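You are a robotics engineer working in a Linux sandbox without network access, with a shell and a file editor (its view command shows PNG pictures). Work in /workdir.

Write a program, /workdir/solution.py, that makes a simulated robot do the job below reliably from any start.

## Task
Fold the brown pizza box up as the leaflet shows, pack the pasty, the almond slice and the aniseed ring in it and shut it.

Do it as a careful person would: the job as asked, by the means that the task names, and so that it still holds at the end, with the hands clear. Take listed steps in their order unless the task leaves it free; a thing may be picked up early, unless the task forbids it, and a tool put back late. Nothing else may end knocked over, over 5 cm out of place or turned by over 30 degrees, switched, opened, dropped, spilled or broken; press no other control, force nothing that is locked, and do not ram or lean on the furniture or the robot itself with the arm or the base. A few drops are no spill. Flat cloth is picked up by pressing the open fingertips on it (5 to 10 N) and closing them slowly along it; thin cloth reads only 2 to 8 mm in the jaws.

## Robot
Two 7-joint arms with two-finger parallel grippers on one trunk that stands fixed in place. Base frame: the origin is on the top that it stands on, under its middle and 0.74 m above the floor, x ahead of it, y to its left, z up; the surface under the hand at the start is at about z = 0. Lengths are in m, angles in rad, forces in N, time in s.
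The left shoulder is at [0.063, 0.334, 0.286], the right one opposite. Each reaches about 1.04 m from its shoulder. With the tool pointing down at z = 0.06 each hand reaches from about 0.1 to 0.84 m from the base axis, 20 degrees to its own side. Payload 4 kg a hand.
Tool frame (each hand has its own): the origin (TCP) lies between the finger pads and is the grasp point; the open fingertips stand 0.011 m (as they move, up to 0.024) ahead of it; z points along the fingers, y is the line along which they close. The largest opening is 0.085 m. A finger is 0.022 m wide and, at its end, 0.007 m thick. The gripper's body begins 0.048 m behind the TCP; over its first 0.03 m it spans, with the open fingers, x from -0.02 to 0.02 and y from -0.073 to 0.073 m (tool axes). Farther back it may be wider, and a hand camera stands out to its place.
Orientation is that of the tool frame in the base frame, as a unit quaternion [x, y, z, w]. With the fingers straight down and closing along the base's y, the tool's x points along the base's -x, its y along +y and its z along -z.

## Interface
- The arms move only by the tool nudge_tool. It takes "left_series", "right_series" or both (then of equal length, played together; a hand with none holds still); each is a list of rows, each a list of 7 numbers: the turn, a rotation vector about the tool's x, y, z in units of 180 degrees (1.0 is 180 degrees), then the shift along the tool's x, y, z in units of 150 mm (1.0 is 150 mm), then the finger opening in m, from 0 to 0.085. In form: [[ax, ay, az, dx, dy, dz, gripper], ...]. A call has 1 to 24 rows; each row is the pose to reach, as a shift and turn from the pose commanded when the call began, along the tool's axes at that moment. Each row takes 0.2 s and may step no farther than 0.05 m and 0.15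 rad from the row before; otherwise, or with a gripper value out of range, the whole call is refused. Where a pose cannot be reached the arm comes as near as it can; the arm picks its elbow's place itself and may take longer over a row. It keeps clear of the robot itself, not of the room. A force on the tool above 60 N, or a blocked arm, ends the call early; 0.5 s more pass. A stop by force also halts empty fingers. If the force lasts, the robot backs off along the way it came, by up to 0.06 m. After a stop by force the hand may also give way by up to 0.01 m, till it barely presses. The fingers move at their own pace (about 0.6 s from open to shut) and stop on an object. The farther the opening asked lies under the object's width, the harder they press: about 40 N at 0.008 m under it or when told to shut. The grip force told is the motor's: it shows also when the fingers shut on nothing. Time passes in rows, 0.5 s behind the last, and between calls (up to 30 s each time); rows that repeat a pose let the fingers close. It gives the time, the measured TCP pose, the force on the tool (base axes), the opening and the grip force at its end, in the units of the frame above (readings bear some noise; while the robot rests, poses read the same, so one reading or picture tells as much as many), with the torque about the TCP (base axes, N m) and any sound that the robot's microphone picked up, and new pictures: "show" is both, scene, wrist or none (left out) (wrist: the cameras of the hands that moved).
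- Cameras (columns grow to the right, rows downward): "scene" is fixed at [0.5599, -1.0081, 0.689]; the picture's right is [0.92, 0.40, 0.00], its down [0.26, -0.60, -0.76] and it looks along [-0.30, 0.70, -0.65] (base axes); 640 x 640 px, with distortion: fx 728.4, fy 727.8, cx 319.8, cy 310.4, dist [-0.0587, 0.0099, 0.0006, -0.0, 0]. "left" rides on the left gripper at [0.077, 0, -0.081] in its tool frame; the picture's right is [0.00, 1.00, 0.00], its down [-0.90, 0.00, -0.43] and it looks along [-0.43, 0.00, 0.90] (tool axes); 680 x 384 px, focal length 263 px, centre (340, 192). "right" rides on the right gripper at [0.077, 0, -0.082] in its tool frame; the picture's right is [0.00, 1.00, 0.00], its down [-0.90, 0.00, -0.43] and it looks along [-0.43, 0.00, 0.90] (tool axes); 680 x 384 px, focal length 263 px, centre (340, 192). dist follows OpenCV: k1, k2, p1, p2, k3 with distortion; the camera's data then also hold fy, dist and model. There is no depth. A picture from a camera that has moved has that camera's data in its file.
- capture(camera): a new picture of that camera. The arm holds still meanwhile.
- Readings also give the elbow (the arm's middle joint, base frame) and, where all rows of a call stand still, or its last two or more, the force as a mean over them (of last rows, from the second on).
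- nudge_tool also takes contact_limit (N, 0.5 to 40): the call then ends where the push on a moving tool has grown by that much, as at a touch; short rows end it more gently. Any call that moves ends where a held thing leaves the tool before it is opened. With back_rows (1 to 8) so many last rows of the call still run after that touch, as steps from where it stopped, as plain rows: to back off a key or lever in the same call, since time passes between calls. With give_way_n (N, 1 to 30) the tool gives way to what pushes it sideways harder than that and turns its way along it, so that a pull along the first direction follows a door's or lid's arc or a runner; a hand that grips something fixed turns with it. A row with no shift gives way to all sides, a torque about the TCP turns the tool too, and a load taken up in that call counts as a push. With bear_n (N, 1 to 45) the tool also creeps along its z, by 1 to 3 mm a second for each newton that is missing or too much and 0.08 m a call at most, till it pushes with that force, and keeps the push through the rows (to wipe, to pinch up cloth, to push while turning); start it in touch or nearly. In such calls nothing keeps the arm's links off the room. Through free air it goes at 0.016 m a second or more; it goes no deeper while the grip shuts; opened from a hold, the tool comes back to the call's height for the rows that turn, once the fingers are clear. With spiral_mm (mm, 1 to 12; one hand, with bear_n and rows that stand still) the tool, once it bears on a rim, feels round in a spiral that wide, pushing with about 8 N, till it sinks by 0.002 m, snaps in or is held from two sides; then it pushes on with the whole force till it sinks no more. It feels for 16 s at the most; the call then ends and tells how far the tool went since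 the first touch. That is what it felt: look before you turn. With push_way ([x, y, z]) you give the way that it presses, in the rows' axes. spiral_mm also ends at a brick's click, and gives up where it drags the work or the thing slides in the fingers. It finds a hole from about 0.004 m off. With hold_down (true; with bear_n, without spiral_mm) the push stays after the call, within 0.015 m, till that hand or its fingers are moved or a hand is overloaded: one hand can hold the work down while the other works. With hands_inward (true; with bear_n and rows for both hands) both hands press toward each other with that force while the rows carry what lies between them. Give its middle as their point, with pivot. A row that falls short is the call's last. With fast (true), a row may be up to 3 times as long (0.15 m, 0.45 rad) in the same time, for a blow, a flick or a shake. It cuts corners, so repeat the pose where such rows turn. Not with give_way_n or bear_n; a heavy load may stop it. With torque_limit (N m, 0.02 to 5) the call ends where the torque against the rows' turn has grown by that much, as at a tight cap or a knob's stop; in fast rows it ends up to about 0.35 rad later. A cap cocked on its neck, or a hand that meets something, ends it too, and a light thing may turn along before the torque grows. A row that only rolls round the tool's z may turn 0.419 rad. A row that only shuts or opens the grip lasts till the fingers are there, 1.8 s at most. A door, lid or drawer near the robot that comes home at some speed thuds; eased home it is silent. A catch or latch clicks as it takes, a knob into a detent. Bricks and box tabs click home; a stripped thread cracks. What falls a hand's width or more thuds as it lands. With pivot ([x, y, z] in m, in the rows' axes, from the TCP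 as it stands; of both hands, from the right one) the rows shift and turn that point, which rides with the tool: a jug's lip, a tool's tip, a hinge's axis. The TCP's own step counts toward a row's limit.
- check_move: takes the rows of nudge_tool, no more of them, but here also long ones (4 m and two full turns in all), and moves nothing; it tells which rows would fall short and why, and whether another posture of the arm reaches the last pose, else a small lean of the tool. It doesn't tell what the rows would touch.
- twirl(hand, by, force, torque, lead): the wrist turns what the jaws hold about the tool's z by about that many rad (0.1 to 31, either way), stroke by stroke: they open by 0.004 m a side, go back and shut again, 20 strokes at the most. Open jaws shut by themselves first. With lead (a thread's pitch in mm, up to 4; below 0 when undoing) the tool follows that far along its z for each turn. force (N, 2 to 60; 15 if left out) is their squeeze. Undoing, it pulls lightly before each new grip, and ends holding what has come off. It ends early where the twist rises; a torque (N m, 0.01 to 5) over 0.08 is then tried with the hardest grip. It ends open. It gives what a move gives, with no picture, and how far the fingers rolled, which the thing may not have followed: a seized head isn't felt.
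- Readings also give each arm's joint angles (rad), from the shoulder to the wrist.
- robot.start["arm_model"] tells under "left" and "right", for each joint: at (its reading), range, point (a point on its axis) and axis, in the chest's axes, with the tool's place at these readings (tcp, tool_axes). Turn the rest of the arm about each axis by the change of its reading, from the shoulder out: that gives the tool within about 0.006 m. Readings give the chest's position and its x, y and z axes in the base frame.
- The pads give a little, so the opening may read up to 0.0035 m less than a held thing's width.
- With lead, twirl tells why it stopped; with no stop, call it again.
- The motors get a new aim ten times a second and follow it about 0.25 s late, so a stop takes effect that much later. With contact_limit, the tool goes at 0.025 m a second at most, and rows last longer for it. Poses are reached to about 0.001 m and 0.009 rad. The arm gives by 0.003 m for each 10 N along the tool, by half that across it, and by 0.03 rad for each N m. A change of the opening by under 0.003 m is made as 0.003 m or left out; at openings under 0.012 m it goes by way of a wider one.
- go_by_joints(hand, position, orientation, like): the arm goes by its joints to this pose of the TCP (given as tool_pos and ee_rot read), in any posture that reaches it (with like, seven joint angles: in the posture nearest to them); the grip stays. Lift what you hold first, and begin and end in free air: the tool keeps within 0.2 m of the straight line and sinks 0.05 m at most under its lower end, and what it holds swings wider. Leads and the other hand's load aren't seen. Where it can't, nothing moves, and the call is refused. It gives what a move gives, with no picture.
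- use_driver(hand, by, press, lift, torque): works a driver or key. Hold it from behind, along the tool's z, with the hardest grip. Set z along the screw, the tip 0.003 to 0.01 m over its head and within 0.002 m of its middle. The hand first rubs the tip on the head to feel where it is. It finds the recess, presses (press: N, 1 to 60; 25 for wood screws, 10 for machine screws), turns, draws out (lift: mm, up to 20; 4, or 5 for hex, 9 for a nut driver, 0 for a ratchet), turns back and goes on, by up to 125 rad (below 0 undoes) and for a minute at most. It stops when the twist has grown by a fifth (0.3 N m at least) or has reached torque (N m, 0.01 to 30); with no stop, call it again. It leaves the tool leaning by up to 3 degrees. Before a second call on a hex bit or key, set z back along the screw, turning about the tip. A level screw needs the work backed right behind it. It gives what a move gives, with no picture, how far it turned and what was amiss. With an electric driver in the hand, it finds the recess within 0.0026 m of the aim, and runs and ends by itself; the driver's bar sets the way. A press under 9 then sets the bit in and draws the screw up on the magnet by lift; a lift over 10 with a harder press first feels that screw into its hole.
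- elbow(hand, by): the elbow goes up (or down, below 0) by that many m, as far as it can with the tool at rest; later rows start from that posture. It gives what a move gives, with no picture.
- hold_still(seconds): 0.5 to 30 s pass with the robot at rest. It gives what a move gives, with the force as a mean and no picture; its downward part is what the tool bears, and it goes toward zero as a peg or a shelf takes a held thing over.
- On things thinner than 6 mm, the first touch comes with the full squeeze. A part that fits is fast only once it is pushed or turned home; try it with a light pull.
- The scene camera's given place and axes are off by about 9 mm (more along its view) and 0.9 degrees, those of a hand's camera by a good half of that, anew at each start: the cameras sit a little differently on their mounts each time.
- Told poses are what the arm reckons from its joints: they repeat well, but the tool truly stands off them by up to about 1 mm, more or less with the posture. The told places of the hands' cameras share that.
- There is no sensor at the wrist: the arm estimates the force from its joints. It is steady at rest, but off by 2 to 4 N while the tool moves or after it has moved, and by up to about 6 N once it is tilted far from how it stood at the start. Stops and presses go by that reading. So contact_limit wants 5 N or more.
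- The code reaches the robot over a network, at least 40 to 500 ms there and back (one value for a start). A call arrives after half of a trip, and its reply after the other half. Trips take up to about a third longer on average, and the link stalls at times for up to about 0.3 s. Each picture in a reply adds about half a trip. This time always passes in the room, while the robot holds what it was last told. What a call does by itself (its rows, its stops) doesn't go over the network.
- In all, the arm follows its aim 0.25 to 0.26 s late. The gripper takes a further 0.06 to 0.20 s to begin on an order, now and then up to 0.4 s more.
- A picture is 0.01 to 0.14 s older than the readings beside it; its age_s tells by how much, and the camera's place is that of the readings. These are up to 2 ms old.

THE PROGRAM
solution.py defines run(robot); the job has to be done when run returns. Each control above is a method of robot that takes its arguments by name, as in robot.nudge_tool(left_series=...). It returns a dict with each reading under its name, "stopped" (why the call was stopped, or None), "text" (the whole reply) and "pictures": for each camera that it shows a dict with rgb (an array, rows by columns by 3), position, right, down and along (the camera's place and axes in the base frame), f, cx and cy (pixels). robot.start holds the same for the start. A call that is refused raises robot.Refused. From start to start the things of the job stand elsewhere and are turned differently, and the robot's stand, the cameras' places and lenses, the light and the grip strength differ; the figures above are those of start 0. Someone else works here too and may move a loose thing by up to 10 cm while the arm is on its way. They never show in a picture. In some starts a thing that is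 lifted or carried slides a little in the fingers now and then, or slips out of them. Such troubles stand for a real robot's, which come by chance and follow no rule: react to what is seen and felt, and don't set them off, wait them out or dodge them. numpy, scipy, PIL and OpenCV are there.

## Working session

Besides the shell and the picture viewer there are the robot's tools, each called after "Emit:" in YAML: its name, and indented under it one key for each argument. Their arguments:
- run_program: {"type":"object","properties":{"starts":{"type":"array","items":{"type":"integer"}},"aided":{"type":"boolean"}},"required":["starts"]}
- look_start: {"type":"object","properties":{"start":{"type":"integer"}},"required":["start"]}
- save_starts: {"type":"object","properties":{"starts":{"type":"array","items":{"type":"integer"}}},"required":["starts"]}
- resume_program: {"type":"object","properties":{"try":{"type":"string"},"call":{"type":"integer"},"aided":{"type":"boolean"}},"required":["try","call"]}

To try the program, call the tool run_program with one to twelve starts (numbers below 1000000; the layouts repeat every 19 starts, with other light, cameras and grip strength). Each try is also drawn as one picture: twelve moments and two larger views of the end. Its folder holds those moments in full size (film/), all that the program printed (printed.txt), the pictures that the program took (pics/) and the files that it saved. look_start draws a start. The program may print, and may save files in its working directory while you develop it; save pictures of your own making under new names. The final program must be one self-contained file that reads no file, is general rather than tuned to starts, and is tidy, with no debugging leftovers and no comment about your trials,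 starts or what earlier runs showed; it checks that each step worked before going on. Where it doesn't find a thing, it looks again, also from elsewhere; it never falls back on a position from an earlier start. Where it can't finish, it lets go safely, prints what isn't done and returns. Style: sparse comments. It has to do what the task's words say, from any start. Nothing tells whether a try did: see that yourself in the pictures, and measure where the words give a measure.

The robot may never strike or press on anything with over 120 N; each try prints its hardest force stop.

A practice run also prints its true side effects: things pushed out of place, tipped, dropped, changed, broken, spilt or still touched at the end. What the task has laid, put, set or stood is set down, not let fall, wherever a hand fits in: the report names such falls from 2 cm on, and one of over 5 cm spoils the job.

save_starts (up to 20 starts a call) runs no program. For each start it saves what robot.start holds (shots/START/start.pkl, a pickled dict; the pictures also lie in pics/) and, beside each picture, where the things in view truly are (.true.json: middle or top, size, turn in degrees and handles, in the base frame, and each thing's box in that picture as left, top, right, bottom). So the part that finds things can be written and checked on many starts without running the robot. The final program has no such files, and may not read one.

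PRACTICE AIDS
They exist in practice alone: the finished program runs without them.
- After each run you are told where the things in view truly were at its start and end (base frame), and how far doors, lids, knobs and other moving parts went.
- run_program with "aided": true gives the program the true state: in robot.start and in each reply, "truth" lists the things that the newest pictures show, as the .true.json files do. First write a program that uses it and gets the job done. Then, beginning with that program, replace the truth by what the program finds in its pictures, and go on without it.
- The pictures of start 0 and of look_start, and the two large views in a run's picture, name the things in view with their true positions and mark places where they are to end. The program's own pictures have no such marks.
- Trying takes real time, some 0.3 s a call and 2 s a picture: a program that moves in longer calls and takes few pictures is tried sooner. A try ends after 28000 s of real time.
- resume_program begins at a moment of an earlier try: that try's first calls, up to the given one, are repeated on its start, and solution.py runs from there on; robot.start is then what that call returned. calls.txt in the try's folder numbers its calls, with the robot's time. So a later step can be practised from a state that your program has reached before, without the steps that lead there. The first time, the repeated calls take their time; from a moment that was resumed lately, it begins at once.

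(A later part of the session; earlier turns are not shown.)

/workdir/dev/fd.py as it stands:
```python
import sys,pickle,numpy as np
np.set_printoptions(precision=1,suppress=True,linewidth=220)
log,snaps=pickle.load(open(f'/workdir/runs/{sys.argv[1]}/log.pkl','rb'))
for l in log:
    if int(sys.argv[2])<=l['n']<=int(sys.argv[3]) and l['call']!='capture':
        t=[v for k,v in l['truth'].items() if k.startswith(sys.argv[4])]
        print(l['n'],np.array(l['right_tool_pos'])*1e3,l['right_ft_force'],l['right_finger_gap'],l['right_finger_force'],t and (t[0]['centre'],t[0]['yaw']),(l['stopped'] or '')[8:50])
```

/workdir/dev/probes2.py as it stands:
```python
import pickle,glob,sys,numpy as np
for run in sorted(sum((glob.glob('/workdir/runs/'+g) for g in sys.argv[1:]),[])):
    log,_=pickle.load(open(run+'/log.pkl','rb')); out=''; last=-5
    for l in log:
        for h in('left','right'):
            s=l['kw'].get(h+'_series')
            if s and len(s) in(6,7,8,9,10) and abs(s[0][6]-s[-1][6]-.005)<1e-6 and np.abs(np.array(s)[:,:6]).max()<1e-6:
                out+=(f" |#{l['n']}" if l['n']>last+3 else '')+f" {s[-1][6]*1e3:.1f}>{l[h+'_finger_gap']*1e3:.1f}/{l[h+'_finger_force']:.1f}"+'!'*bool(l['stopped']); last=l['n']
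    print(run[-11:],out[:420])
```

Emit:
run_program:
  starts: [39,69,73,46,70,52,92,41]
  aided: true

```text
start 39: the program ran to its end; ended at 1536 s after 626 calls; force stops 0; side effects: none; picture: runs/068_start39/film.png
truly, at the start (base frame, m): brown pizza box middle [0.345, -0.419, 0.002], turned 17.0 degrees; pasty middle [0.609, -0.513, 0.023], turned 137.0 degrees; brown pizza box inside top [0.344, -0.417, 0.003], turned 17.0 degrees; almond slice middle [0.553, -0.574, 0.023], turned 137.0 degrees; aniseed ring middle [0.495, -0.637, 0.022], turned 137.0 degrees; brown pizza box leaflet middle [0.563, -0.186, 0.133], turned -50.0 degrees; baking board middle [0.553, -0.574, 0.006], turned 137.0 degrees; brown pizza box right front ear middle [0.478, -0.494, 0.002], turned to 0.0 degrees (shut 90.0, open 0.0); brown pizza box inner wall middle [0.391, -0.567, 0.002], turned to 0.0 degrees (shut 90.0, open 0.0); brown pizza box wall top middle [0.384, -0.546, 0.002], turned to 0.0 degrees (shut 90.0, open 0.0); brown pizza box front wall middle [0.377, -0.525, 0.002], turned to -0.0 degrees (shut 90.0, open 0.0); brown pizza box right lid wing middle [0.372, -0.181, 0.002], turned to 0.0 degrees (shut 90.0, open 0.0); brown pizza box right side middle [0.446, -0.387, 0.002], turned to 0.0 degrees (shut 90.0, open 0.0); brown pizza box left front ear middle [0.277, -0.557, 0.002], turned to 0.0 degrees (shut 90.0, open 0.0); brown pizza box right back ear middle [0.413, -0.283, 0.002], turned to 0.0 degrees (shut 90.0, open 0.0); brown pizza box lid flap middle [0.251, -0.116, 0.002], turned to 0.0 degrees (shut 90.0, open 0.0)
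truly, at the end (base frame, m): brown pizza box middle [0.345, -0.419, 0.002], turned 17.0 degrees; pasty middle [0.557, -0.467, 0.011], turned -131.0 degrees; brown pizza box inside top [0.344, -0.417, 0.003], turned 17.0 degrees; almond slice middle [0.322, -0.459, 0.014], turned -163.0 degrees; aniseed ring middle [0.39, -0.435, 0.013], turned 144.0 degrees; brown pizza box front wall middle [0.377, -0.525, 0.002], turned to 0.0 degrees (shut 90.0, open 0.0); brown pizza box wall top middle [0.384, -0.546, 0.002], turned to 0.0 degrees (shut 90.0, open 0.0); brown pizza box inner wall middle [0.391, -0.567, 0.002], turned to 0.0 degrees (shut 90.0, open 0.0); brown pizza box left front ear middle [0.277, -0.557, 0.002], turned to 0.0 degrees (shut 90.0, open 0.0); brown pizza box left side middle [0.244, -0.45, 0.002], turned to 0.0 degrees (shut 90.0, open 0.0); brown pizza box right front ear middle [0.478, -0.494, 0.002], turned to 0.0 degrees (shut 90.0, open 0.0); brown pizza box right side middle [0.446, -0.387, 0.002], turned to 0.0 degrees (shut 90.0, open 0.0); brown pizza box back wall middle [0.312, -0.313, 0.002], turned to 0.0 degrees (shut 90.0, open 0.0); brown pizza box left back ear middle [0.211, -0.345, 0.002], turned to 0.0 degrees (shut 90.0, open 0.0); brown pizza box lid flap middle [0.251, -0.116, 0.002], turned to 0.0 degrees (shut 90.0, open 0.0); baking board middle [0.556, -0.578, 0.006], turned 136.0 degrees
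truly, parts that move: brown pizza box right front ear turns from 90 (shut) to 0 (open) degrees: 0 at the start, 0 to 0 on the way, 0 at the end; brown pizza box inner wall turns from 90 (shut) to 0 (open) degrees: 0 at the start, 0 to 0 on the way, 0 at the end; brown pizza box wall top turns from 90 (shut) to 0 (open) degrees: 0 at the start, 0 to 0 on the way, 0 at the end; brown pizza box front wall turns from 90 (shut) to 0 (open) degrees: -0 at the start, -0 to -0 on the way, 0 at the end; brown pizza box right lid wing turns from 90 (shut) to 0 (open) degrees: 0 at the start, 0 to 0 on the way, 0 at the end; brown pizza box right side turns from 90 (shut) to 0 (open) degrees: 0 at the start, 0 to 0 on the way, 0 at the end; brown pizza box left front ear turns from 90 (shut) to 0 (open) degrees: 0 at the start, 0 to 0 on the way, 0 at the end; brown pizza box right back ear turns from 90 (shut) to 0 (open) degrees: 0 at the start, 0 to 0 on the way, 0 at the end

start 69: the program ran to its end; ended at 336 s after 114 calls; force stops 0; side effects: none; picture: runs/068_start69/film.png
truly, at the start (base frame, m): brown pizza box middle [0.313, -0.437, 0.002], turned 66.0 degrees; pasty middle [0.52, -0.545, 0.023], turned 160.0 degrees; brown pizza box inside top [0.311, -0.437, 0.003], turned 66.0 degrees; almond slice middle [0.492, -0.623, 0.023], turned 160.0 degrees; aniseed ring middle [0.463, -0.703, 0.022], turned 160.0 degrees; brown pizza box inner wall middle [0.455, -0.5, 0.002], turned to 0.0 degrees (shut 90.0, open 0.0); brown pizza box wall top middle [0.435, -0.491, 0.002], turned to 0.0 degrees (shut 90.0, open 0.0); brown pizza box front wall middle [0.414, -0.482, 0.002], turned to -0.0 degrees (shut 90.0, open 0.0); baking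 board middle [0.492, -0.623, 0.006], turned 160.0 degrees; brown pizza box left front ear middle [0.373, -0.579, 0.002], turned to 0.0 degrees (shut 90.0, open 0.0); brown pizza box right front ear middle [0.457, -0.386, 0.002], turned to 0.0 degrees (shut 90.0, open 0.0); brown pizza box leaflet middle [0.591, -0.23, 0.133], turned -54.0 degrees; brown pizza box left side middle [0.27, -0.534, 0.002], turned to 0.0 degrees (shut 90.0, open 0.0); brown pizza box right side middle [0.355, -0.341, 0.002], turned to 0.0 degrees (shut 90.0, open 0.0); brown pizza box right back ear middle [0.254, -0.297, 0.002], turned to 0.0 degrees (shut 90.0, open 0.0); brown pizza box right lid wing middle [0.151, -0.261, 0.002], turned to 0.0 degrees (shut 90.0, open 0.0)
truly, at the end (base frame, m): brown pizza box middle [0.313, -0.437, 0.002], turned 66.0 degrees; pasty middle [0.274, -0.418, 0.014], turned -111.0 degrees; brown pizza box inside top [0.311, -0.437, 0.003], turned 66.0 degrees; almond slice middle [0.329, -0.482, 0.014], turned -114.0 degrees; aniseed ring middle [0.356, -0.412, 0.013], turned 167.0 degrees; brown pizza box front wall middle [0.414, -0.482, 0.002], turned to 0.0 degrees (shut 90.0, open 0.0); brown pizza box wall top middle [0.435, -0.491, 0.002], turned to -0.0 degrees (shut 90.0, open 0.0); brown pizza box left side middle [0.27, -0.534, 0.002], turned to 0.0 degrees (shut 90.0, open 0.0); brown pizza box left front ear middle [0.373, -0.579, 0.002], turned to 0.0 degrees (shut 90.0, open 0.0); brown pizza box inner wall middle [0.455, -0.5, 0.002], turned to -0.0 degrees (shut 90.0, open 0.0); brown pizza box right side middle [0.355, -0.341, 0.002], turned to 0.0 degrees (shut 90.0, open 0.0); brown pizza box right front ear middle [0.457,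 -0.386, 0.002], turned to 0.0 degrees (shut 90.0, open 0.0); brown pizza box back wall middle [0.211, -0.393, 0.002], turned to 0.0 degrees (shut 90.0, open 0.0); brown pizza box left back ear middle [0.17, -0.49, 0.002], turned to 0.0 degrees (shut 90.0, open 0.0); baking board middle [0.492, -0.623, 0.006], turned 160.0 degrees; brown pizza box right back ear middle [0.254, -0.297, 0.002], turned to 0.0 degrees (shut 90.0, open 0.0)
truly, parts that move: brown pizza box inner wall turns from 90 (shut) to 0 (open) degrees: 0 at the start, 0 to 0 on the way, -0 at the end; brown pizza box wall top turns from 90 (shut) to 0 (open) degrees: 0 at the start, 0 to 0 on the way, -0 at the end; brown pizza box front wall turns from 90 (shut) to 0 (open) degrees: -0 at the start, -0 to -0 on the way, 0 at the end; brown pizza box left front ear turns from 90 (shut) to 0 (open) degrees: 0 at the start, 0 to 0 on the way, 0 at the end; brown pizza box right front ear turns from 90 (shut) to 0 (open) degrees: 0 at the start, 0 to 0 on the way, 0 at the end; brown pizza box left side turns from 90 (shut) to 0 (open) degrees: 0 at the start, 0 to 0 on the way, 0 at the end; brown pizza box right side turns from 90 (shut) to 0 (open) degrees: 0 at the start, 0 to 0 on the way, 0 at the end; brown pizza box right back ear turns from 90 (shut) to 0 (open) degrees: 0 at the start, 0 to 0 on the way, 0 at the end

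start 73: the program ran to its end; ended at 356 s after 119 calls; force stops 0; side effects: none; picture: runs/068_start73/film.png
truly, at the start (base frame, m): brown pizza box middle [0.189, -0.168, 0.002], turned 20.0 degrees; pasty middle [0.276, -0.525, 0.023], turned -41.0 degrees; brown pizza box inside top [0.188, -0.166, 0.003], turned 20.0 degrees; almond slice middle [0.331, -0.462, 0.023], turned -41.0 degrees; aniseed ring middle [0.387, -0.398, 0.022], turned -41.0 degrees; brown pizza box leaflet middle [0.442, -0.05, 0.133], turned -55.0 degrees; baking board middle [0.331, -0.462, 0.006], turned -41.0 degrees; brown pizza box right side middle [0.288, -0.132, 0.002], turned to 0.0 degrees (shut 90.0, open 0.0); brown pizza box right back ear middle [0.25, -0.029, 0.002], turned to 0.0 degrees (shut 90.0, open 0.0); brown pizza box right front ear middle [0.326, -0.237, 0.002], turned to 0.0 degrees (shut 90.0, open 0.0); brown pizza box inner wall middle [0.241, -0.314, 0.002], turned to 0.0 degrees (shut 90.0, open 0.0); brown pizza box wall top middle [0.234, -0.293, 0.002], turned to 0.0 degrees (shut 90.0, open 0.0)
truly, at the end (base frame, m): brown pizza box middle [0.189, -0.168, 0.002], turned 20.0 degrees; pasty middle [0.175, -0.127, 0.014], turned 21.0 degrees; brown pizza box inside top [0.188, -0.166, 0.003], turned 20.0 degrees; almond slice middle [0.167, -0.21, 0.014], turned 20.0 degrees; aniseed ring middle [0.237, -0.181, 0.013], turned 5.0 degrees; brown pizza box leaflet middle [0.442, -0.05, 0.133], turned -55.0 degrees; baking board middle [0.331, -0.462, 0.006], turned -41.0 degrees; brown pizza box right lid wing middle [0.205, 0.071, 0.002], turned to 0.0 degrees (shut 90.0, open 0.0); brown pizza box right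 back ear middle [0.25, -0.029, 0.002], turned to 0.0 degrees (shut 90.0, open 0.0); brown pizza box inner wall middle [0.241, -0.314, 0.002], turned to 0.0 degrees (shut 90.0, open 0.0); brown pizza box wall top middle [0.234, -0.293, 0.002], turned to 0.0 degrees (shut 90.0, open 0.0); brown pizza box lid middle [0.115, 0.036, 0.002], turned to -0.0 degrees (shut 90.0, open 0.0); brown pizza box right front ear middle [0.326, -0.237, 0.002], turned to 0.0 degrees (shut 90.0, open 0.0); brown pizza box front wall middle [0.226, -0.272, 0.002], turned to 0.0 degrees (shut 90.0, open 0.0); brown pizza box lid flap middle [0.081, 0.131, 0.002], turned to 0.0 degrees (shut 90.0, open 0.0)
truly, parts that move: brown pizza box right side turns from 90 (shut) to 0 (open) degrees: 0 at the start, 0 to 0 on the way, 0 at the end; brown pizza box right back ear turns from 90 (shut) to 0 (open) degrees: 0 at the start, 0 to 0 on the way, 0 at the end; brown pizza box right front ear turns from 90 (shut) to 0 (open) degrees: 0 at the start, 0 to 0 on the way, 0 at the end; brown pizza box inner wall turns from 90 (shut) to 0 (open) degrees: 0 at the start, 0 to 0 on the way, 0 at the end; brown pizza box wall top turns from 90 (shut) to 0 (open) degrees: 0 at the start, 0 to 0 on the way, 0 at the end; brown pizza box right lid wing turns from 90 (shut) to 0 (open) degrees: 0 at the start, 0 to 0 on the way, 0 at the end; brown pizza box lid turns from 90 (shut) to 0 (open) degrees: 0 at the start, 0 to 0 on the way, -0 at the end; brown pizza box lid flap turns from 90 (shut) to 0 (open) degrees: 0 at the start, 0 to 0 on the way, 0 at the end

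start 46: the program ran to its end; ended at 377 s after 141 calls; force stops 0; side effects: none; picture: runs/068_start46/film.png
truly, at the start (base frame, m): brown pizza box middle [0.294, -0.369, 0.002], turned 44.0 degrees; pasty middle [0.387, -0.618, 0.023], turned -46.0 degrees; brown pizza box inside top [0.293, -0.368, 0.003], turned 44.0 degrees; almond slice middle [0.447, -0.56, 0.023], turned -46.0 degrees; aniseed ring middle [0.509, -0.502, 0.022], turned -46.0 degrees; baking board middle [0.447, -0.56, 0.006], turned -46.0 degrees; brown pizza box inner wall middle [0.402, -0.481, 0.002], turned to 0.0 degrees (shut 90.0, open 0.0); brown pizza box wall top middle [0.387, -0.465, 0.002], turned to 0.0 degrees (shut 90.0, open 0.0); brown pizza box front wall middle [0.371, -0.449, 0.002], turned to -0.0 degrees (shut 90.0, open 0.0); brown pizza box right front ear middle [0.448, -0.377, 0.002], turned to 0.0 degrees (shut 90.0, open 0.0); brown pizza box left front ear middle [0.296, -0.523, 0.002], turned to 0.0 degrees (shut 90.0, open 0.0); brown pizza box leaflet middle [0.339, -0.033, 0.133], turned -33.0 degrees; brown pizza box right side middle [0.37, -0.296, 0.002], turned to 0.0 degrees (shut 90.0, open 0.0); brown pizza box left side middle [0.218, -0.443, 0.002], turned to 0.0 degrees (shut 90.0, open 0.0); brown pizza box back wall middle [0.217, -0.29, 0.002], turned to -0.0 degrees (shut 90.0, open 0.0); brown pizza box right back ear middle [0.294, -0.217, 0.002], turned to 0.0 degrees (shut 90.0, open 0.0)
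truly, at the end (base frame, m): brown pizza box middle [0.295, -0.369, 0.002], turned 44.0 degrees; pasty middle [0.268, -0.336, 0.014], turned 40.0 degrees; brown pizza box inside top [0.294, -0.368, 0.003], turned 44.0 degrees; almond slice middle [0.291, -0.419, 0.014], turned -136.0 degrees; aniseed ring middle [0.344, -0.365, 0.013], turned 43.0 degrees; brown pizza box leaflet middle [0.339, -0.033, 0.133], turned -33.0 degrees; brown pizza box front wall middle [0.372, -0.449, 0.002], turned to 0.0 degrees (shut 90.0, open 0.0); brown pizza box wall top middle [0.387, -0.465, 0.002], turned to -0.1 degrees (shut 90.0, open 0.0); brown pizza box inner wall middle [0.403, -0.481, 0.002], turned to 0.1 degrees (shut 90.0, open 0.0); brown pizza box left front ear middle [0.297, -0.523, 0.002], turned to -0.0 degrees (shut 90.0, open 0.0); baking board middle [0.447, -0.56, 0.006], turned -47.0 degrees; brown pizza box right front ear middle [0.448, -0.376, 0.002], turned to 0.0 degrees (shut 90.0, open 0.0); brown pizza box left side middle [0.219, -0.443, 0.002], turned to 0.0 degrees (shut 90.0, open 0.0); brown pizza box right side middle [0.371, -0.296, 0.002], turned to 0.0 degrees (shut 90.0, open 0.0); brown pizza box back wall middle [0.218, -0.29, 0.002], turned to 0.0 degrees (shut 90.0, open 0.0); brown pizza box left back ear middle [0.143, -0.364, 0.002], turned to 0.0 degrees (shut 90.0, open 0.0)
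truly, parts that move: brown pizza box inner wall turns from 90 (shut) to 0 (open) degrees: 0 at the start, 0 to 0.1 on the way, 0.1 at the end; brown pizza box wall top turns from 90 (shut) to 0 (open) degrees: 0 at the start, -0.1 to 0 on the way, -0.1 at the end; brown pizza box front wall turns from 90 (shut) to 0 (open) degrees: -0 at the start, -0 to -0 on the way, 0 at the end; brown pizza box right front ear turns from 90 (shut) to 0 (open) degrees: 0 at the start, 0 to 0 on the way, 0 at the end; brown pizza box left front ear turns from 90 (shut) to 0 (open) degrees: 0 at the start, 0 to 0 on the way, -0 at the end; brown pizza box right side turns from 90 (shut) to 0 (open) degrees: 0 at the start, 0 to 0 on the way, 0 at the end; brown pizza box left side turns from 90 (shut) to 0 (open) degrees: 0 at the start, 0 to 0 on the way, 0 at the end; brown pizza box back wall turns from 90 (shut) to 0 (open) degrees: -0 at the start, -0 to -0 on the way, 0 at the end

start 70: the program ran to its end; ended at 441 s after 159 calls; force stops 0; side effects: none; picture: runs/068_start70/film.png
truly, at the start (base frame, m): brown pizza box middle [0.275, -0.416, 0.002], turned 19.0 degrees; pasty middle [0.527, -0.6, 0.023], turned -44.0 degrees; brown pizza box inside top [0.274, -0.415, 0.003], turned 19.0 degrees; almond slice middle [0.584, -0.54, 0.023], turned -44.0 degrees; aniseed ring middle [0.643, -0.479, 0.022], turned -44.0 degrees; brown pizza box leaflet middle [0.442, -0.115, 0.133], turned -51.0 degrees; brown pizza box right front ear middle [0.411, -0.488, 0.002], turned to 0.0 degrees (shut 90.0, open 0.0); brown pizza box right side middle [0.375, -0.382, 0.002], turned to 0.0 degrees (shut 90.0, open 0.0); brown pizza box front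 wall middle [0.31, -0.521, 0.002], turned to -0.0 degrees (shut 90.0, open 0.0); brown pizza box wall top middle [0.318, -0.542, 0.002], turned to 0.0 degrees (shut 90.0, open 0.0); brown pizza box inner wall middle [0.325, -0.563, 0.002], turned to 0.0 degrees (shut 90.0, open 0.0); brown pizza box right back ear middle [0.339, -0.278, 0.002], turned to 0.0 degrees (shut 90.0, open 0.0); brown pizza box left front ear middle [0.211, -0.556, 0.002], turned to 0.0 degrees (shut 90.0, open 0.0); brown pizza box back wall middle [0.239, -0.311, 0.002], turned to -0.0 degrees (shut 90.0, open 0.0); brown pizza box left side middle [0.175, -0.45, 0.002], turned to 0.0 degrees (shut 90.0, open 0.0); baking board middle [0.584, -0.54, 0.006], turned -44.0 degrees
truly, at the end (base frame, m): brown pizza box middle [0.275, -0.416, 0.002], turned 19.0 degrees; pasty middle [0.26, -0.375, 0.014], turned 19.0 degrees; brown pizza box inside top [0.274, -0.415, 0.003], turned 19.0 degrees; almond slice middle [0.252, -0.456, 0.014], turned 19.0 degrees; aniseed ring middle [0.322, -0.43, 0.013], turned -71.0 degrees; brown pizza box right front ear middle [0.411, -0.488, 0.002], turned to 0.0 degrees (shut 90.0, open 0.0); brown pizza box right side middle [0.375, -0.382, 0.002], turned to 0.0 degrees (shut 90.0, open 0.0); brown pizza box front wall middle [0.31, -0.521, 0.002], turned to 0.0 degrees (shut 90.0, open 0.0); brown pizza box wall top middle [0.318, -0.542, 0.002], turned to 0.0 degrees (shut 90.0, open 0.0); brown pizza box inner wall middle [0.325, -0.563, 0.002], turned to 0.0 degrees (shut 90.0, open 0.0); brown pizza box leaflet middle [0.442, -0.115, 0.133], turned -51.0 degrees; brown pizza box right back ear middle [0.339, -0.278, 0.002], turned to 0.0 degrees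 (shut 90.0, open 0.0); brown pizza box left front ear middle [0.211, -0.556, 0.002], turned to 0.0 degrees (shut 90.0, open 0.0); brown pizza box back wall middle [0.239, -0.311, 0.002], turned to 0.0 degrees (shut 90.0, open 0.0); brown pizza box left side middle [0.175, -0.45, 0.002], turned to 0.0 degrees (shut 90.0, open 0.0); baking board middle [0.584, -0.54, 0.006], turned -44.0 degrees
truly, parts that move: brown pizza box right front ear turns from 90 (shut) to 0 (open) degrees: 0 at the start, 0 to 0 on the way, 0 at the end; brown pizza box right side turns from 90 (shut) to 0 (open) degrees: 0 at the start, 0 to 0 on the way, 0 at the end; brown pizza box front wall turns from 90 (shut) to 0 (open) degrees: -0 at the start, -0 to -0 on the way, 0 at the end; brown pizza box wall top turns from 90 (shut) to 0 (open) degrees: 0 at the start, 0 to 0 on the way, 0 at the end; brown pizza box inner wall turns from 90 (shut) to 0 (open) degrees: 0 at the start, 0 to 0 on the way, 0 at the end; brown pizza box right back ear turns from 90 (shut) to 0 (open) degrees: 0 at the start, 0 to 0 on the way, 0 at the end; brown pizza box left front ear turns from 90 (shut) to 0 (open) degrees: 0 at the start, 0 to 0 on the way, 0 at the end; brown pizza box back wall turns from 90 (shut) to 0 (open) degrees: -0 at the start, -0 to -0 on the way, 0 at the end

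start 52: the program ran to its end; ended at 1489 s after 529 calls; force stops 0; side effects: none; picture: runs/068_start52/film.png
truly, at the start (base frame, m): brown pizza box middle [0.269, -0.413, 0.002], turned 25.0 degrees; pasty middle [0.454, -0.612, 0.023], turned -34.0 degrees; brown pizza box inside top [0.269, -0.411, 0.003], turned 25.0 degrees; almond slice middle [0.501, -0.543, 0.023], turned -34.0 degrees; aniseed ring middle [0.548, -0.472, 0.022], turned -34.0 degrees; brown pizza box leaflet middle [0.518, -0.118, 0.133], turned -34.0 degrees; brown pizza box wall top middle [0.326, -0.533, 0.002], turned to 0.0 degrees (shut 90.0, open 0.0); brown pizza box inner wall middle [0.335, -0.553, 0.002], turned to 0.0 degrees (shut 90.0, open 0.0); brown pizza box front wall middle [0.316, -0.513, 0.002], turned to -0.0 degrees (shut 90.0, open 0.0); brown pizza box right front ear middle [0.412, -0.469, 0.002], turned to 0.0 degrees (shut 90.0, open 0.0); brown pizza box left front ear middle [0.221, -0.559, 0.002], turned to 0.0 degrees (shut 90.0, open 0.0); baking board middle [0.501, -0.543, 0.006], turned -34.0 degrees; brown pizza box right side middle [0.365, -0.368, 0.002], turned to 0.0 degrees (shut 90.0, open 0.0); brown pizza box left side middle [0.174, -0.458, 0.002], turned to 0.0 degrees (shut 90.0, open 0.0); brown pizza box back wall middle [0.222, -0.312, 0.002], turned to -0.0 degrees (shut 90.0, open 0.0); brown pizza box right back ear middle [0.318, -0.268, 0.002], turned to 0.0 degrees (shut 90.0, open 0.0)
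truly, at the end (base frame, m): brown pizza box middle [0.269, -0.413, 0.002], turned 25.0 degrees; pasty middle [0.392, -0.572, 0.013], turned 57.0 degrees; brown pizza box inside top [0.268, -0.411, 0.003], turned 25.0 degrees; almond slice middle [0.252, -0.458, 0.014], turned 25.0 degrees; aniseed ring middle [0.317, -0.424, 0.013], turned -25.0 degrees; brown pizza box front wall middle [0.316, -0.513, 0.002], turned to 0.0 degrees (shut 90.0, open 0.0); brown pizza box wall top middle [0.326, -0.533, 0.002], turned to -0.0 degrees (shut 90.0, open 0.0); brown pizza box inner wall middle [0.335, -0.553, 0.002], turned to -0.0 degrees (shut 90.0, open 0.0); brown pizza box right front ear middle [0.412, -0.469, 0.002], turned to 0.0 degrees (shut 90.0, open 0.0); brown pizza box left front ear middle [0.221, -0.558, 0.002], turned to 0.0 degrees (shut 90.0, open 0.0); brown pizza box right side middle [0.365, -0.368, 0.002], turned to 0.0 degrees (shut 90.0, open 0.0); baking board middle [0.501, -0.544, 0.006], turned -34.0 degrees; brown pizza box left side middle [0.174, -0.457, 0.002], turned to 0.0 degrees (shut 90.0, open 0.0); brown pizza box leaflet middle [0.518, -0.118, 0.133], turned -34.0 degrees; brown pizza box back wall middle [0.222, -0.312, 0.002], turned to 0.0 degrees (shut 90.0, open 0.0); brown pizza box right back ear middle [0.318, -0.268, 0.002], turned to 0.0 degrees (shut 90.0, open 0.0)
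truly, parts that move: brown pizza box wall top turns from 90 (shut) to 0 (open) degrees: 0 at the start, 0 to 0 on the way, -0 at the end; brown pizza box inner wall turns from 90 (shut) to 0 (open) degrees: 0 at the start, 0 to 0 on the way, -0 at the end; brown pizza box front wall turns from 90 (shut) to 0 (open) degrees: -0 at the start, -0 to -0 on the way, 0 at the end; brown pizza box right front ear turns from 90 (shut) to 0 (open) degrees: 0 at the start, 0 to 0 on the way, 0 at the end; brown pizza box left front ear turns from 90 (shut) to 0 (open) degrees: 0 at the start, 0 to 0 on the way, 0 at the end; brown pizza box right side turns from 90 (shut) to 0 (open) degrees: 0 at the start, 0 to 0 on the way, 0 at the end; brown pizza box left side turns from 90 (shut) to 0 (open) degrees: 0 at the start, 0 to 0 on the way, 0 at the end; brown pizza box back wall turns from 90 (shut) to 0 (open) degrees: -0 at the start, -0 to -0 on the way, 0 at the end

start 92: the program ran to its end; ended at 459 s after 157 calls; force stops 0; side effects: none; picture: runs/068_start92/film.png
truly, at the start (base frame, m): brown pizza box middle [0.189, -0.168, 0.002], turned 20.0 degrees; pasty middle [0.276, -0.525, 0.023], turned -41.0 degrees; brown pizza box inside top [0.188, -0.166, 0.003], turned 20.0 degrees; almond slice middle [0.331, -0.462, 0.023], turned -41.0 degrees; aniseed ring middle [0.386, -0.398, 0.022], turned -41.0 degrees; brown pizza box leaflet middle [0.442, -0.05, 0.133], turned -55.0 degrees; brown pizza box right back ear middle [0.25, -0.029, 0.002], turned to 0.0 degrees (shut 90.0, open 0.0); baking board middle [0.331, -0.462, 0.006], turned -41.0 degrees; brown pizza box right side middle [0.288, -0.132, 0.002], turned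 to 0.0 degrees (shut 90.0, open 0.0); brown pizza box right lid wing middle [0.205, 0.071, 0.002], turned to 0.0 degrees (shut 90.0, open 0.0); brown pizza box right front ear middle [0.326, -0.237, 0.002], turned to 0.0 degrees (shut 90.0, open 0.0); brown pizza box back wall middle [0.151, -0.064, 0.002], turned to -0.0 degrees (shut 90.0, open 0.0); brown pizza box lid middle [0.115, 0.036, 0.002], turned to 0.0 degrees (shut 90.0, open 0.0); brown pizza box front wall middle [0.226, -0.272, 0.002], turned to -0.0 degrees (shut 90.0, open 0.0); brown pizza box wall top middle [0.234, -0.293, 0.002], turned to 0.0 degrees (shut 90.0, open 0.0); brown pizza box inner wall middle [0.241, -0.314, 0.002], turned to 0.0 degrees (shut 90.0, open 0.0)
truly, at the end (base frame, m): brown pizza box middle [0.189, -0.168, 0.002], turned 20.0 degrees; pasty middle [0.172, -0.128, 0.014], turned 21.0 degrees; brown pizza box inside top [0.188, -0.166, 0.003], turned 20.0 degrees; almond slice middle [0.168, -0.209, 0.014], turned 20.0 degrees; aniseed ring middle [0.234, -0.185, 0.013], turned 5.0 degrees; brown pizza box leaflet middle [0.442, -0.05, 0.133], turned -55.0 degrees; baking board middle [0.331, -0.463, 0.006], turned -41.0 degrees; brown pizza box right lid wing middle [0.205, 0.071, 0.002], turned to 0.0 degrees (shut 90.0, open 0.0); brown pizza box right back ear middle [0.25, -0.029, 0.002], turned to 0.0 degrees (shut 90.0, open 0.0); brown pizza box lid middle [0.115, 0.036, 0.002], turned to -0.0 degrees (shut 90.0, open 0.0); brown pizza box back wall middle [0.151, -0.064, 0.002], turned to 0.0 degrees (shut 90.0, open 0.0); brown pizza box lid flap middle [0.081, 0.131, 0.002], turned to 0.0 degrees (shut 90.0, open 0.0); brown pizza box right side middle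 [0.288, -0.132, 0.002], turned to 0.0 degrees (shut 90.0, open 0.0); brown pizza box inner wall middle [0.241, -0.314, 0.002], turned to 0.0 degrees (shut 90.0, open 0.0); brown pizza box wall top middle [0.234, -0.293, 0.002], turned to 0.0 degrees (shut 90.0, open 0.0)
truly, parts that move: brown pizza box right back ear turns from 90 (shut) to 0 (open) degrees: 0 at the start, 0 to 0 on the way, 0 at the end; brown pizza box right side turns from 90 (shut) to 0 (open) degrees: 0 at the start, 0 to 0 on the way, 0 at the end; brown pizza box right lid wing turns from 90 (shut) to 0 (open) degrees: 0 at the start, 0 to 0 on the way, 0 at the end; brown pizza box right front ear turns from 90 (shut) to 0 (open) degrees: 0 at the start, 0 to 0 on the way, 0 at the end; brown pizza box back wall turns from 90 (shut) to 0 (open) degrees: -0 at the start, -0 to -0 on the way, 0 at the end; brown pizza box lid turns from 90 (shut) to 0 (open) degrees: 0 at the start, 0 to 0 on the way, -0 at the end; brown pizza box front wall turns from 90 (shut) to 0 (open) degrees: -0 at the start, -0 to -0 on the way, 0 at the end; brown pizza box wall top turns from 90 (shut) to 0 (open) degrees: 0 at the start, 0 to 0 on the way, 0 at the end

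start 41: the program ran to its end; ended at 367 s after 132 calls; force stops 0; side effects: none; picture: runs/068_start41/film.png
truly, at the start (base frame, m): brown pizza box middle [0.291, -0.461, 0.002], turned 33.0 degrees; pasty middle [0.532, -0.587, 0.023], turned -30.0 degrees; brown pizza box inside top [0.29, -0.46, 0.003], turned 33.0 degrees; almond slice middle [0.573, -0.514, 0.023], turned -30.0 degrees; aniseed ring middle [0.615, -0.44, 0.022], turned -30.0 degrees; brown pizza box leaflet middle [0.451, -0.109, 0.133], turned -34.0 degrees; brown pizza box right front ear middle [0.44, -0.498, 0.002], turned to 0.0 degrees (shut 90.0, open 0.0); brown pizza box wall top middle [0.363, -0.573, 0.002], turned to 0.0 degrees (shut 90.0, open 0.0); brown pizza box front wall middle [0.351, -0.555, 0.002], turned to -0.0 degrees (shut 90.0, open 0.0); brown pizza box inner wall middle [0.375, -0.592, 0.002], turned to 0.0 degrees (shut 90.0, open 0.0); brown pizza box right side middle [0.38, -0.404, 0.002], turned to 0.0 degrees (shut 90.0, open 0.0); baking board middle [0.573, -0.514, 0.006], turned -30.0 degrees; brown pizza box left front ear middle [0.263, -0.612, 0.002], turned to 0.0 degrees (shut 90.0, open 0.0); brown pizza box left side middle [0.202, -0.519, 0.002], turned to 0.0 degrees (shut 90.0, open 0.0); brown pizza box right back ear middle [0.32, -0.312, 0.002], turned to 0.0 degrees (shut 90.0, open 0.0); brown pizza box back wall middle [0.231, -0.368, 0.002], turned to -0.0 degrees (shut 90.0, open 0.0)
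truly, at the end (base frame, m): brown pizza box middle [0.291, -0.461, 0.002], turned 33.0 degrees; pasty middle [0.27, -0.423, 0.014], turned 31.0 degrees; brown pizza box inside top [0.29, -0.46, 0.003], turned 33.0 degrees; almond slice middle [0.28, -0.507, 0.014], turned 33.0 degrees; aniseed ring middle [0.341, -0.463, 0.013], turned 16.0 degrees; brown pizza box front wall middle [0.351, -0.555, 0.002], turned to 0.0 degrees (shut 90.0, open 0.0); brown pizza box right side middle [0.38, -0.404, 0.002], turned to 0.0 degrees (shut 90.0, open 0.0); brown pizza box right front ear middle [0.44, -0.498, 0.002], turned to 0.0 degrees (shut 90.0, open 0.0); brown pizza box wall top middle [0.363, -0.573, 0.002], turned to 0.0 degrees (shut 90.0, open 0.0); brown pizza box inner wall middle [0.375, -0.592, 0.002], turned to 0.0 degrees (shut 90.0, open 0.0); brown pizza box leaflet middle [0.451, -0.109, 0.133], turned -34.0 degrees; brown pizza box left side middle [0.202, -0.519, 0.002], turned to 0.0 degrees (shut 90.0, open 0.0); brown pizza box left front ear middle [0.263, -0.612, 0.002], turned to 0.0 degrees (shut 90.0, open 0.0); brown pizza box back wall middle [0.231, -0.368, 0.002], turned to 0.0 degrees (shut 90.0, open 0.0); brown pizza box right back ear middle [0.32, -0.312, 0.002], turned to 0.0 degrees (shut 90.0, open 0.0); baking board middle [0.573, -0.514, 0.006], turned -30.0 degrees
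truly, parts that move: brown pizza box right front ear turns from 90 (shut) to 0 (open) degrees: 0 at the start, 0 to 0 on the way, 0 at the end; brown pizza box wall top turns from 90 (shut) to 0 (open) degrees: 0 at the start, 0 to 0 on the way, 0 at the end; brown pizza box front wall turns from 90 (shut) to 0 (open) degrees: -0 at the start, -0 to -0 on the way, 0 at the end; brown pizza box inner wall turns from 90 (shut) to 0 (open) degrees: 0 at the start, 0 to 0 on the way, 0 at the end; brown pizza box right side turns from 90 (shut) to 0 (open) degrees: 0 at the start, 0 to 0 on the way, 0 at the end; brown pizza box left front ear turns from 90 (shut) to 0 (open) degrees: 0 at the start, 0 to 0 on the way, 0 at the end; brown pizza box left side turns from 90 (shut) to 0 (open) degrees: 0 at the start, 0 to 0 on the way, 0 at the end; brown pizza box right back ear turns from 90 (shut) to 0 (open) degrees: 0 at the start, 0 to 0 on the way, 0 at the end
```

```bash
cd /workdir; for s in 39 69 73 46 70 52 92 41; do echo == $s; grep "MODE\|PUT\|EXC\|!\|DONE" runs/068_start$s/trace.txt | sed "s/the commanded pose.*//; s/'size.*'tilt'/tilt/" | cut -c1-130 | head -14; done; python dev/probes2.py '068_*' | sed -E 's/ [0-9.]+>[0-9.]+\/0\.[012]( |$)/ /g; s/ [0-9.]+>[0-9.]+\/0\.[012]( |$)/ /g'
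```

```text
== 39
#26 104s MODE 1 [ 551.7 -457.7   46.7] pas1.80e[ 1.4 -1.4]
#37 136s   ! stopped in row 9 (right hand): the held thing left the tool; 
#45 151s PUT {'name': 'pasty', 'centre': [0.55, -0.461, 0.011], tilt: 0, 'foot_top_z': [0.0, 0.022], 'n': 45}
#82 258s   ! stopped in row 9 (right hand): the held thing left the tool; 
#83 258s   ! stopped in row 1 (right hand): the held thing left the tool; 
#87 265s   EXC in carry Failed('the pasty is not in the fingers')
#133 375s   ! stopped in row 3 (right hand): the held thing left the tool; 
#134 376s   EXC in carry Failed('a pastry slipped from the fingers')
#226 612s   ! stopped in row 3 (right hand): the held thing left the tool; 
#227 613s   EXC in carry Failed('a pastry slipped from the fingers')
#270 713s   EXC in carry Failed('the pasty is not in the fingers')
#314 816s   ! stopped in row 3 (right hand): the held thing left the tool; 
#315 817s   EXC in carry Failed('a pastry slipped from the fingers')
#357 914s   EXC in carry Failed('the pasty is not in the fingers')
== 69
#26 102s MODE 2 [ 428.5 -600.3   10. ] alm1.50e[ 1.7 -2.5]
#41 138s PUT {'name': 'almond slice', 'centre': [0.426, -0.6, 0.021], tilt: 10, 'foot_top_z': [0.003, 0.039], 'n': 41}
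#111 327s DONE dict_values([array([   3.3,   44. , -175.7]), array([ -35.7,  -31.7, -179.4]), array([ 40.1, -30.1, 104.7])])
== 73
#26 110s MODE 4 [ 328.1 -347.2  -40.7] ani1.74e[0.1 0.6]
#42 155s PUT {'name': 'aniseed ring', 'centre': [0.327, -0.346, 0.015], tilt: 18, 'foot_top_z': [-0.004, 0.035], 'n': 42}
#116 349s DONE dict_values([array([ 0.2, 43.4,  0.9]), array([ -35.5,  -31.7, -179.8]), array([  40.3,  -28. , -205.4])])
== 46
#29 108s MODE 4 [ 456.4 -447.2  133.5] ani1.70e[ 0.8 -1.8]
#50 164s PUT {'name': 'aniseed ring', 'centre': [0.454, -0.445, 0.017], tilt: 13, 'foot_top_z': [0.001, 0.033], 'n': 50}
#67 208s   ! stopped in row 9 (right hand): the held thing left the tool; 
#69 212s   ! stopped in row 9 (right hand): the held thing left the tool; 
#123 344s   ! stopped in row 9 (right hand): the held thing left the tool; 
#125 348s   ! stopped in row 9 (right hand): the held thing left the tool; 
#128 354s   ! stopped in row 9 (right hand): the held thing left the tool; 
#138 370s DONE dict_values([array([ 3.2, 43.7, -4. ]), array([ -37.9,  -31.8, -179.6]), array([ 38.9, -30.6, 115.2])])
== 70
#28 115s MODE 0 [ 593.3 -430.8  -44.2] ani1.70e[ 2.1 -1.2]
#50 179s PUT {'name': 'aniseed ring', 'centre': [0.59, -0.428, 0.017], tilt: 21, 'foot_top_z': [-0.003, 0.036], 'n': 50}
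#68 224s   EXC in carry Failed('the pasty is not in the fingers')
#127 366s   EXC in carry Failed('the aniseed ring has moved')
#156 429s DONE dict_values([array([-1.1, 42.6, -0.3]), array([ -35.8,  -32.6, -181. ]), array([ 39.1, -28.7, 146.8])])
== 52
#26 116s MODE 1 [ 387.6 -569.2   56.1] pas1.74e[ 1.9 -1.1]
#43 167s PUT {'name': 'pasty', 'centre': [0.387, -0.57, 0.013], tilt: 3, 'foot_top_z': [0.0, 0.026], 'n': 43}
#75 263s   EXC in carry Failed('the pasty is not in the fingers')
#111 357s   EXC in carry Failed('the pasty is not in the fingers')
#193 603s   EXC in carry Failed('the pasty is not in the fingers')
#227 691s   EXC in carry Failed('the pasty is not in the fingers')
#258 774s   ! stopped in row 9 (right hand): the held thing left the tool; 
#265 790s   EXC in carry Failed('the pasty is not in the fingers')
#302 888s   EXC in carry Failed('the pasty is not in the fingers')
#340 989s   EXC in carry Failed('the pasty is not in the fingers')
#376 1084s   EXC in carry Failed('the pasty is not in the fingers')
#413 1181s   EXC in carry Failed('the pasty is not in the fingers')
#450 1279s   EXC in carry Failed('the pasty is not in the fingers')
#488 1380s   EXC in carry Failed('the pasty is not in the fingers')
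== 92
#26 106s MODE 4 [ 326.3 -348.   -40.7] ani1.72e[ 1.1 -1.6]
#42 148s PUT {'name': 'aniseed ring', 'centre': [0.323, -0.346, 0.014], tilt: 13, 'foot_top_z': [-0.004, 0.032], 'n': 42}
#125 374s   EXC in carry Failed('there is nothing between the fingers')
#154 452s DONE dict_values([array([-3.7, 41.9,  2.3]), array([-33.8, -33. ,  -0.3]), array([ 39. , -30.3,  43.9])])
== 41
#28 119s MODE 4 [ 547.7 -401.3  -29.9] ani1.85e[ 0.2 -0.9]
#45 166s PUT {'name': 'aniseed ring', 'centre': [0.545, -0.4, 0.015], tilt: 16, 'foot_top_z': [-0.003, 0.033], 'n': 45}
#77 245s   EXC in carry Failed('the almond slice has moved')
#118 340s   ! stopped in row 9 (right hand): the held thing left the tool; 
#129 360s DONE dict_values([array([ 2.8, 43.5, -2. ]), array([-35.7, -31.8,  -0.6]), array([  41.1,  -28.8, -233.9])])
068_start39  |#33 37.3>37.3/0.6 36.6>36.8/0.9 36.2>37.3/0.3 35.9>36.3/1.0! 35.5>36.1/1.9 |#57 36.2>36.1/0.0 34.8>34.7/0.0 33.4>34.0/0.0 32.4>32.0/0.3 32.0>32.0/0.5 30.6>31.3/0.1 29.6>29.9/1.0 29
068_start41  |#35 52.4>52.7/0.9 52.0>52.7/1.7 51.7>52.5/2.6 |#57 36.6>36.7/1.2 36.2>36.7/0.4 35.9>36.7/1.7 35.5>36.3/2.2 |#93 37.6>38.0/0.8 37.2>38.0/0.3 36.9>37.6/2.0 |#115 53.1>53.6/0.6 52.7>53.1/1.5 52.4>53.1/0.3 52.0>52.7/1.3! 51.7>52.7/2.5
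068_start46  |#36 52.4>52.4/0.4 51.3>52.1/0.8 51.0>51.5/1.2 50.6>51.5/0.9 50.3>51.2/2.4 |#62 37.3>37.5/0.7 36.9>37.5/0.6 36.6>37.2/1.2 36.2>36.9/1.6 35.9>36.9/1.6 35.5>36.9/1.8! 35.2>36.9/2.7! |#88 38.3>38.4/0.3 37.6>38.1/1.6 37.2>37.5/1.6 36.9>37.5/1.9 36.5>37.5/2.1 |#113 52.0>52.4/0.1 51.7>51.5/0.3 51.0
068_start52  |#33 36.2>36.8/1.4 35.9>36.4/2.2 |#58 36.2>36.0/0.1 34.8>35.2/0.1 33.4>34.0/0.0 33.1>33.2/0.6 32.7>33.6/1.1 32.4>33.2/1.8 |#95 36.2>36.0/0.0 34.8>34.8/0.1 34.5>34.8/0.
068_start69  |#33 37.6>37.5/1.9 |#53 36.2>36.3/0.2 35.5>35.7/1.3 34.8>35.7/2.0 |#78 38.3>38.7/1.4 38.0>38.7/3.0 |#97 53.1>52.8/0.5 52.0>52.5/1.1 51.7>52.5/0.6 51.3>51.9/1.8
068_start70  |#35 52.0>52.4/0.0 51.0>51.7/0.6 50.6>51.2/1.6 50.3>50.8/1.6 49.9>50.8/2.2 |#62 36.6>36.8/0.7 36.2>36.8/2.3 |#86 36.9>36.8/0.6 36.2>36.4/1.5 35.9>36.8/0.9 35.5>36.4/2.1 |#109 37.6>37.7/1.9 |#143 53.1>53.6/1.1 52.7>53.2/1.3 52.4>53.6/1.1 52.0>53.2/1.9
068_start73  |#33 53.1>53.6/0.4 52.4>52.8/1.6 52.0>52.4/2.0 |#56 37.3>37.2/0.5 36.2>36.5/1.2 35.9>36.9/0.6 35.5>36.5/1.8 |#82 37.2>37.6/2.2 |#104 53.1>53.6/0.6 52.7>53.6/0.3 52.4>53.2/1.7 52.0>52.8/2.8
068_start92  |#33 52.7>53.6/0.4 52.4>52.8/1.0 52.0>52.4/2.2 |#54 36.6>36.4/1.1 35.9>36.4/1.9 |#79 37.2>37.6/2.1 |#99 52.0>52.4/0.1 50.6>51.2/0.0 49.2>49.2/0.0 47.8>48
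```

```bash
cd /workdir && python dev/fd.py 068_start70 62 69 pasty; python dev/fd.py 068_start92 96 100 anis;  python dev/fd.py 068_start92 122 126 anis; python dev/fd.py 068_start92 132 150 anis | cut -c1-150; grep -A3 "^#8[0-9].*look\|^#9[0-9].*look" runs/068_start92/trace.txt | cut -c1-200
```

```text
62 [ 529.6 -603.3   40.2] [0.0, 0.9, 0.7] 0.0372 0.2 ([0.527, -0.6, 0.023], -44.0) 
63 [ 529.6 -603.3   40.1] [0.3, 0.9, 0.5] 0.0372 0.0 ([0.527, -0.6, 0.023], -44.0) 
64 [ 529.6 -603.3   40.1] [0.1, 1.0, 0.7] 0.0368 0.7 ([0.527, -0.6, 0.023], -44.0) 
65 [ 529.6 -603.3   40.1] [0.1, 0.8, 0.7] 0.0368 2.3 ([0.527, -0.6, 0.023], -44.0) 
66 [ 529.6 -603.3   40.1] [0.1, 0.8, 1.1] 0.0368 2.7 ([0.527, -0.6, 0.023], -44.0) 
67 [ 529.3 -603.4   75.9] [-0.4, 0.4, -0.1] 0.036 0.0 ([0.528, -0.607, 0.023], -42.0) 
68 [ 529.4 -603.6   76.3] [0.5, -0.1, 0.2] 0.0489 0.1 ([0.528, -0.607, 0.023], -42.0) 
69 [ 529.4 -603.6   76.2] [0.4, 0.0, 0.2] 0.0489 0.0 ([0.528, -0.607, 0.023], -42.0) 
97 [-130.7 -599.   369.9] [3.5, -0.1, -1.6] 0.0852 0.0 ([0.323, -0.346, 0.014], -51.0) 
98 [-130.7 -599.   369.9] [3.7, -0.1, -1.6] 0.0852 0.1 ([0.323, -0.346, 0.014], -51.0) 
99 [-130.7 -599.   369.9] [3.6, -0.1, -1.6] 0.0852 0.0 ([0.32, -0.347, 0.01], -60.0) 
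100 [-130.7 -599.   369.9] [3.5, -0.1, -1.6] 0.0852 0.0 ([0.32, -0.347, 0.01], -60.0) 
122 [-130.7 -599.   369.9] [3.5, -0.1, -1.5] 0.0852 0.1 ([0.32, -0.348, 0.01], -60.0) 
123 [-130.7 -599.   369.9] [3.5, -0.1, -1.5] 0.0852 0.0 ([0.32, -0.348, 0.01], -60.0) 
124 [-130.7 -599.   369.9] [3.5, -0.1, -1.5] 0.0852 0.1 ([0.32, -0.348, 0.01], -60.0) 
125 [-130.7 -599.   369.9] [3.6, -0.1, -1.4] 0.0852 0.0 ([0.32, -0.348, 0.01], -60.0) 
126 [-130.7 -599.   369.9] [3.5, -0.1, -1.4] 0.0852 0.1 ([0.32, -0.348, 0.01], -60.0) 
132 [ 248.6 -347.8  208.5] [2.7, -1.4, -0.2] 0.0852 0.0 ([0.32, -0.348, 0.01], -61.0) 
134 [-131.  -599.   369.5] [2.6, -0.8, 0.3] 0.0852 0.0 ([0.32, -0.348, 0.01], -61.0) 
135 [-130.8 -599.2  369.6] [2.6, -0.9, 0.2] 0.0852 0.1 ([0.32, -0.348, 0.01], -61.0) 
136 [-130.7 -599.2  369.5] [2.7, -0.8, 0.2] 0.0852 0.1 ([0.32, -0.348, 0.01], -61.0) 
137 [-130.7 -599.2  369.6] [2.6, -0.9, 0.2] 0.0852 0.1 ([0.32, -0.348, 0.01], -61.0) 
139 [-130.8 -599.2  369.6] [2.7, -0.9, 0.2] 0.0852 0.1 ([0.32, -0.348, 0.01], -61.0) 
140 [-130.8 -599.2  369.6] [2.7, -0.8, 0.2] 0.0852 0.0 ([0.32, -0.348, 0.01], -61.0) 
141 [-130.7 -599.2  369.6] [2.6, -0.8, 0.3] 0.0852 0.1 ([0.32, -0.348, 0.01], -61.0) 
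142 [-130.8 -599.2  369.6] [2.6, -0.9, 0.3] 0.0852 0.1 ([0.32, -0.348, 0.01], -61.0) 
143 [-130.8 -599.2  369.6] [2.6, -0.8, 0.2] 0.0852 0.0 ([0.32, -0.348, 0.01], -61.0) 
144 [-130.8 -599.2  369.6] [2.6, -0.7, 0.2] 0.0852 0.0 ([0.32, -0.348, 0.01], -61.0) 
145 [-130.8 -599.2  369.6] [2.7, -0.8, 0.2] 0.0852 0.1 ([0.32, -0.348, 0.01], -61.0) 
146 [-130.8 -599.2  369.6] [2.6, -0.7, 0.1] 0.0852 0.0 ([0.32, -0.348, 0.01], -61.0) 
147 [-130.8 -599.2  369.5] [2.6, -0.7, 0.2] 0.0852 0.0 ([0.32, -0.348, 0.058], -61.0) 
148 [-130.7 -599.2  369.5] [2.8, -0.7, 0.1] 0.0852 0.1 ([0.234, -0.186, 0.059], 5.0) 
149 [-130.8 -599.2  369.6] [2.7, -0.7, 0.1] 0.0852 0.1 ([0.235, -0.186, 0.014], 5.0) 
150 [-130.8 -599.2  369.6] [2.7, -0.8, 0.0] 0.0852 0.1 ([0.234, -0.185, 0.013], 5.0) 
#88 262s   look right 290 alm1.95e[ 1.6 -0.5] ani1.65e[ 2.5 -3.9] ani1.63e[ 3.5 -6.4] ani1.40e[-1.2 -1.7]
#125 374s   EXC in carry Failed('there is nothing between the fingers')
#130 376s   look right 290 ani1.95e[ 1.5 -2.2] ani1.89e[0.7 1.6]
#146 430s    grip 52.0 2.8
```

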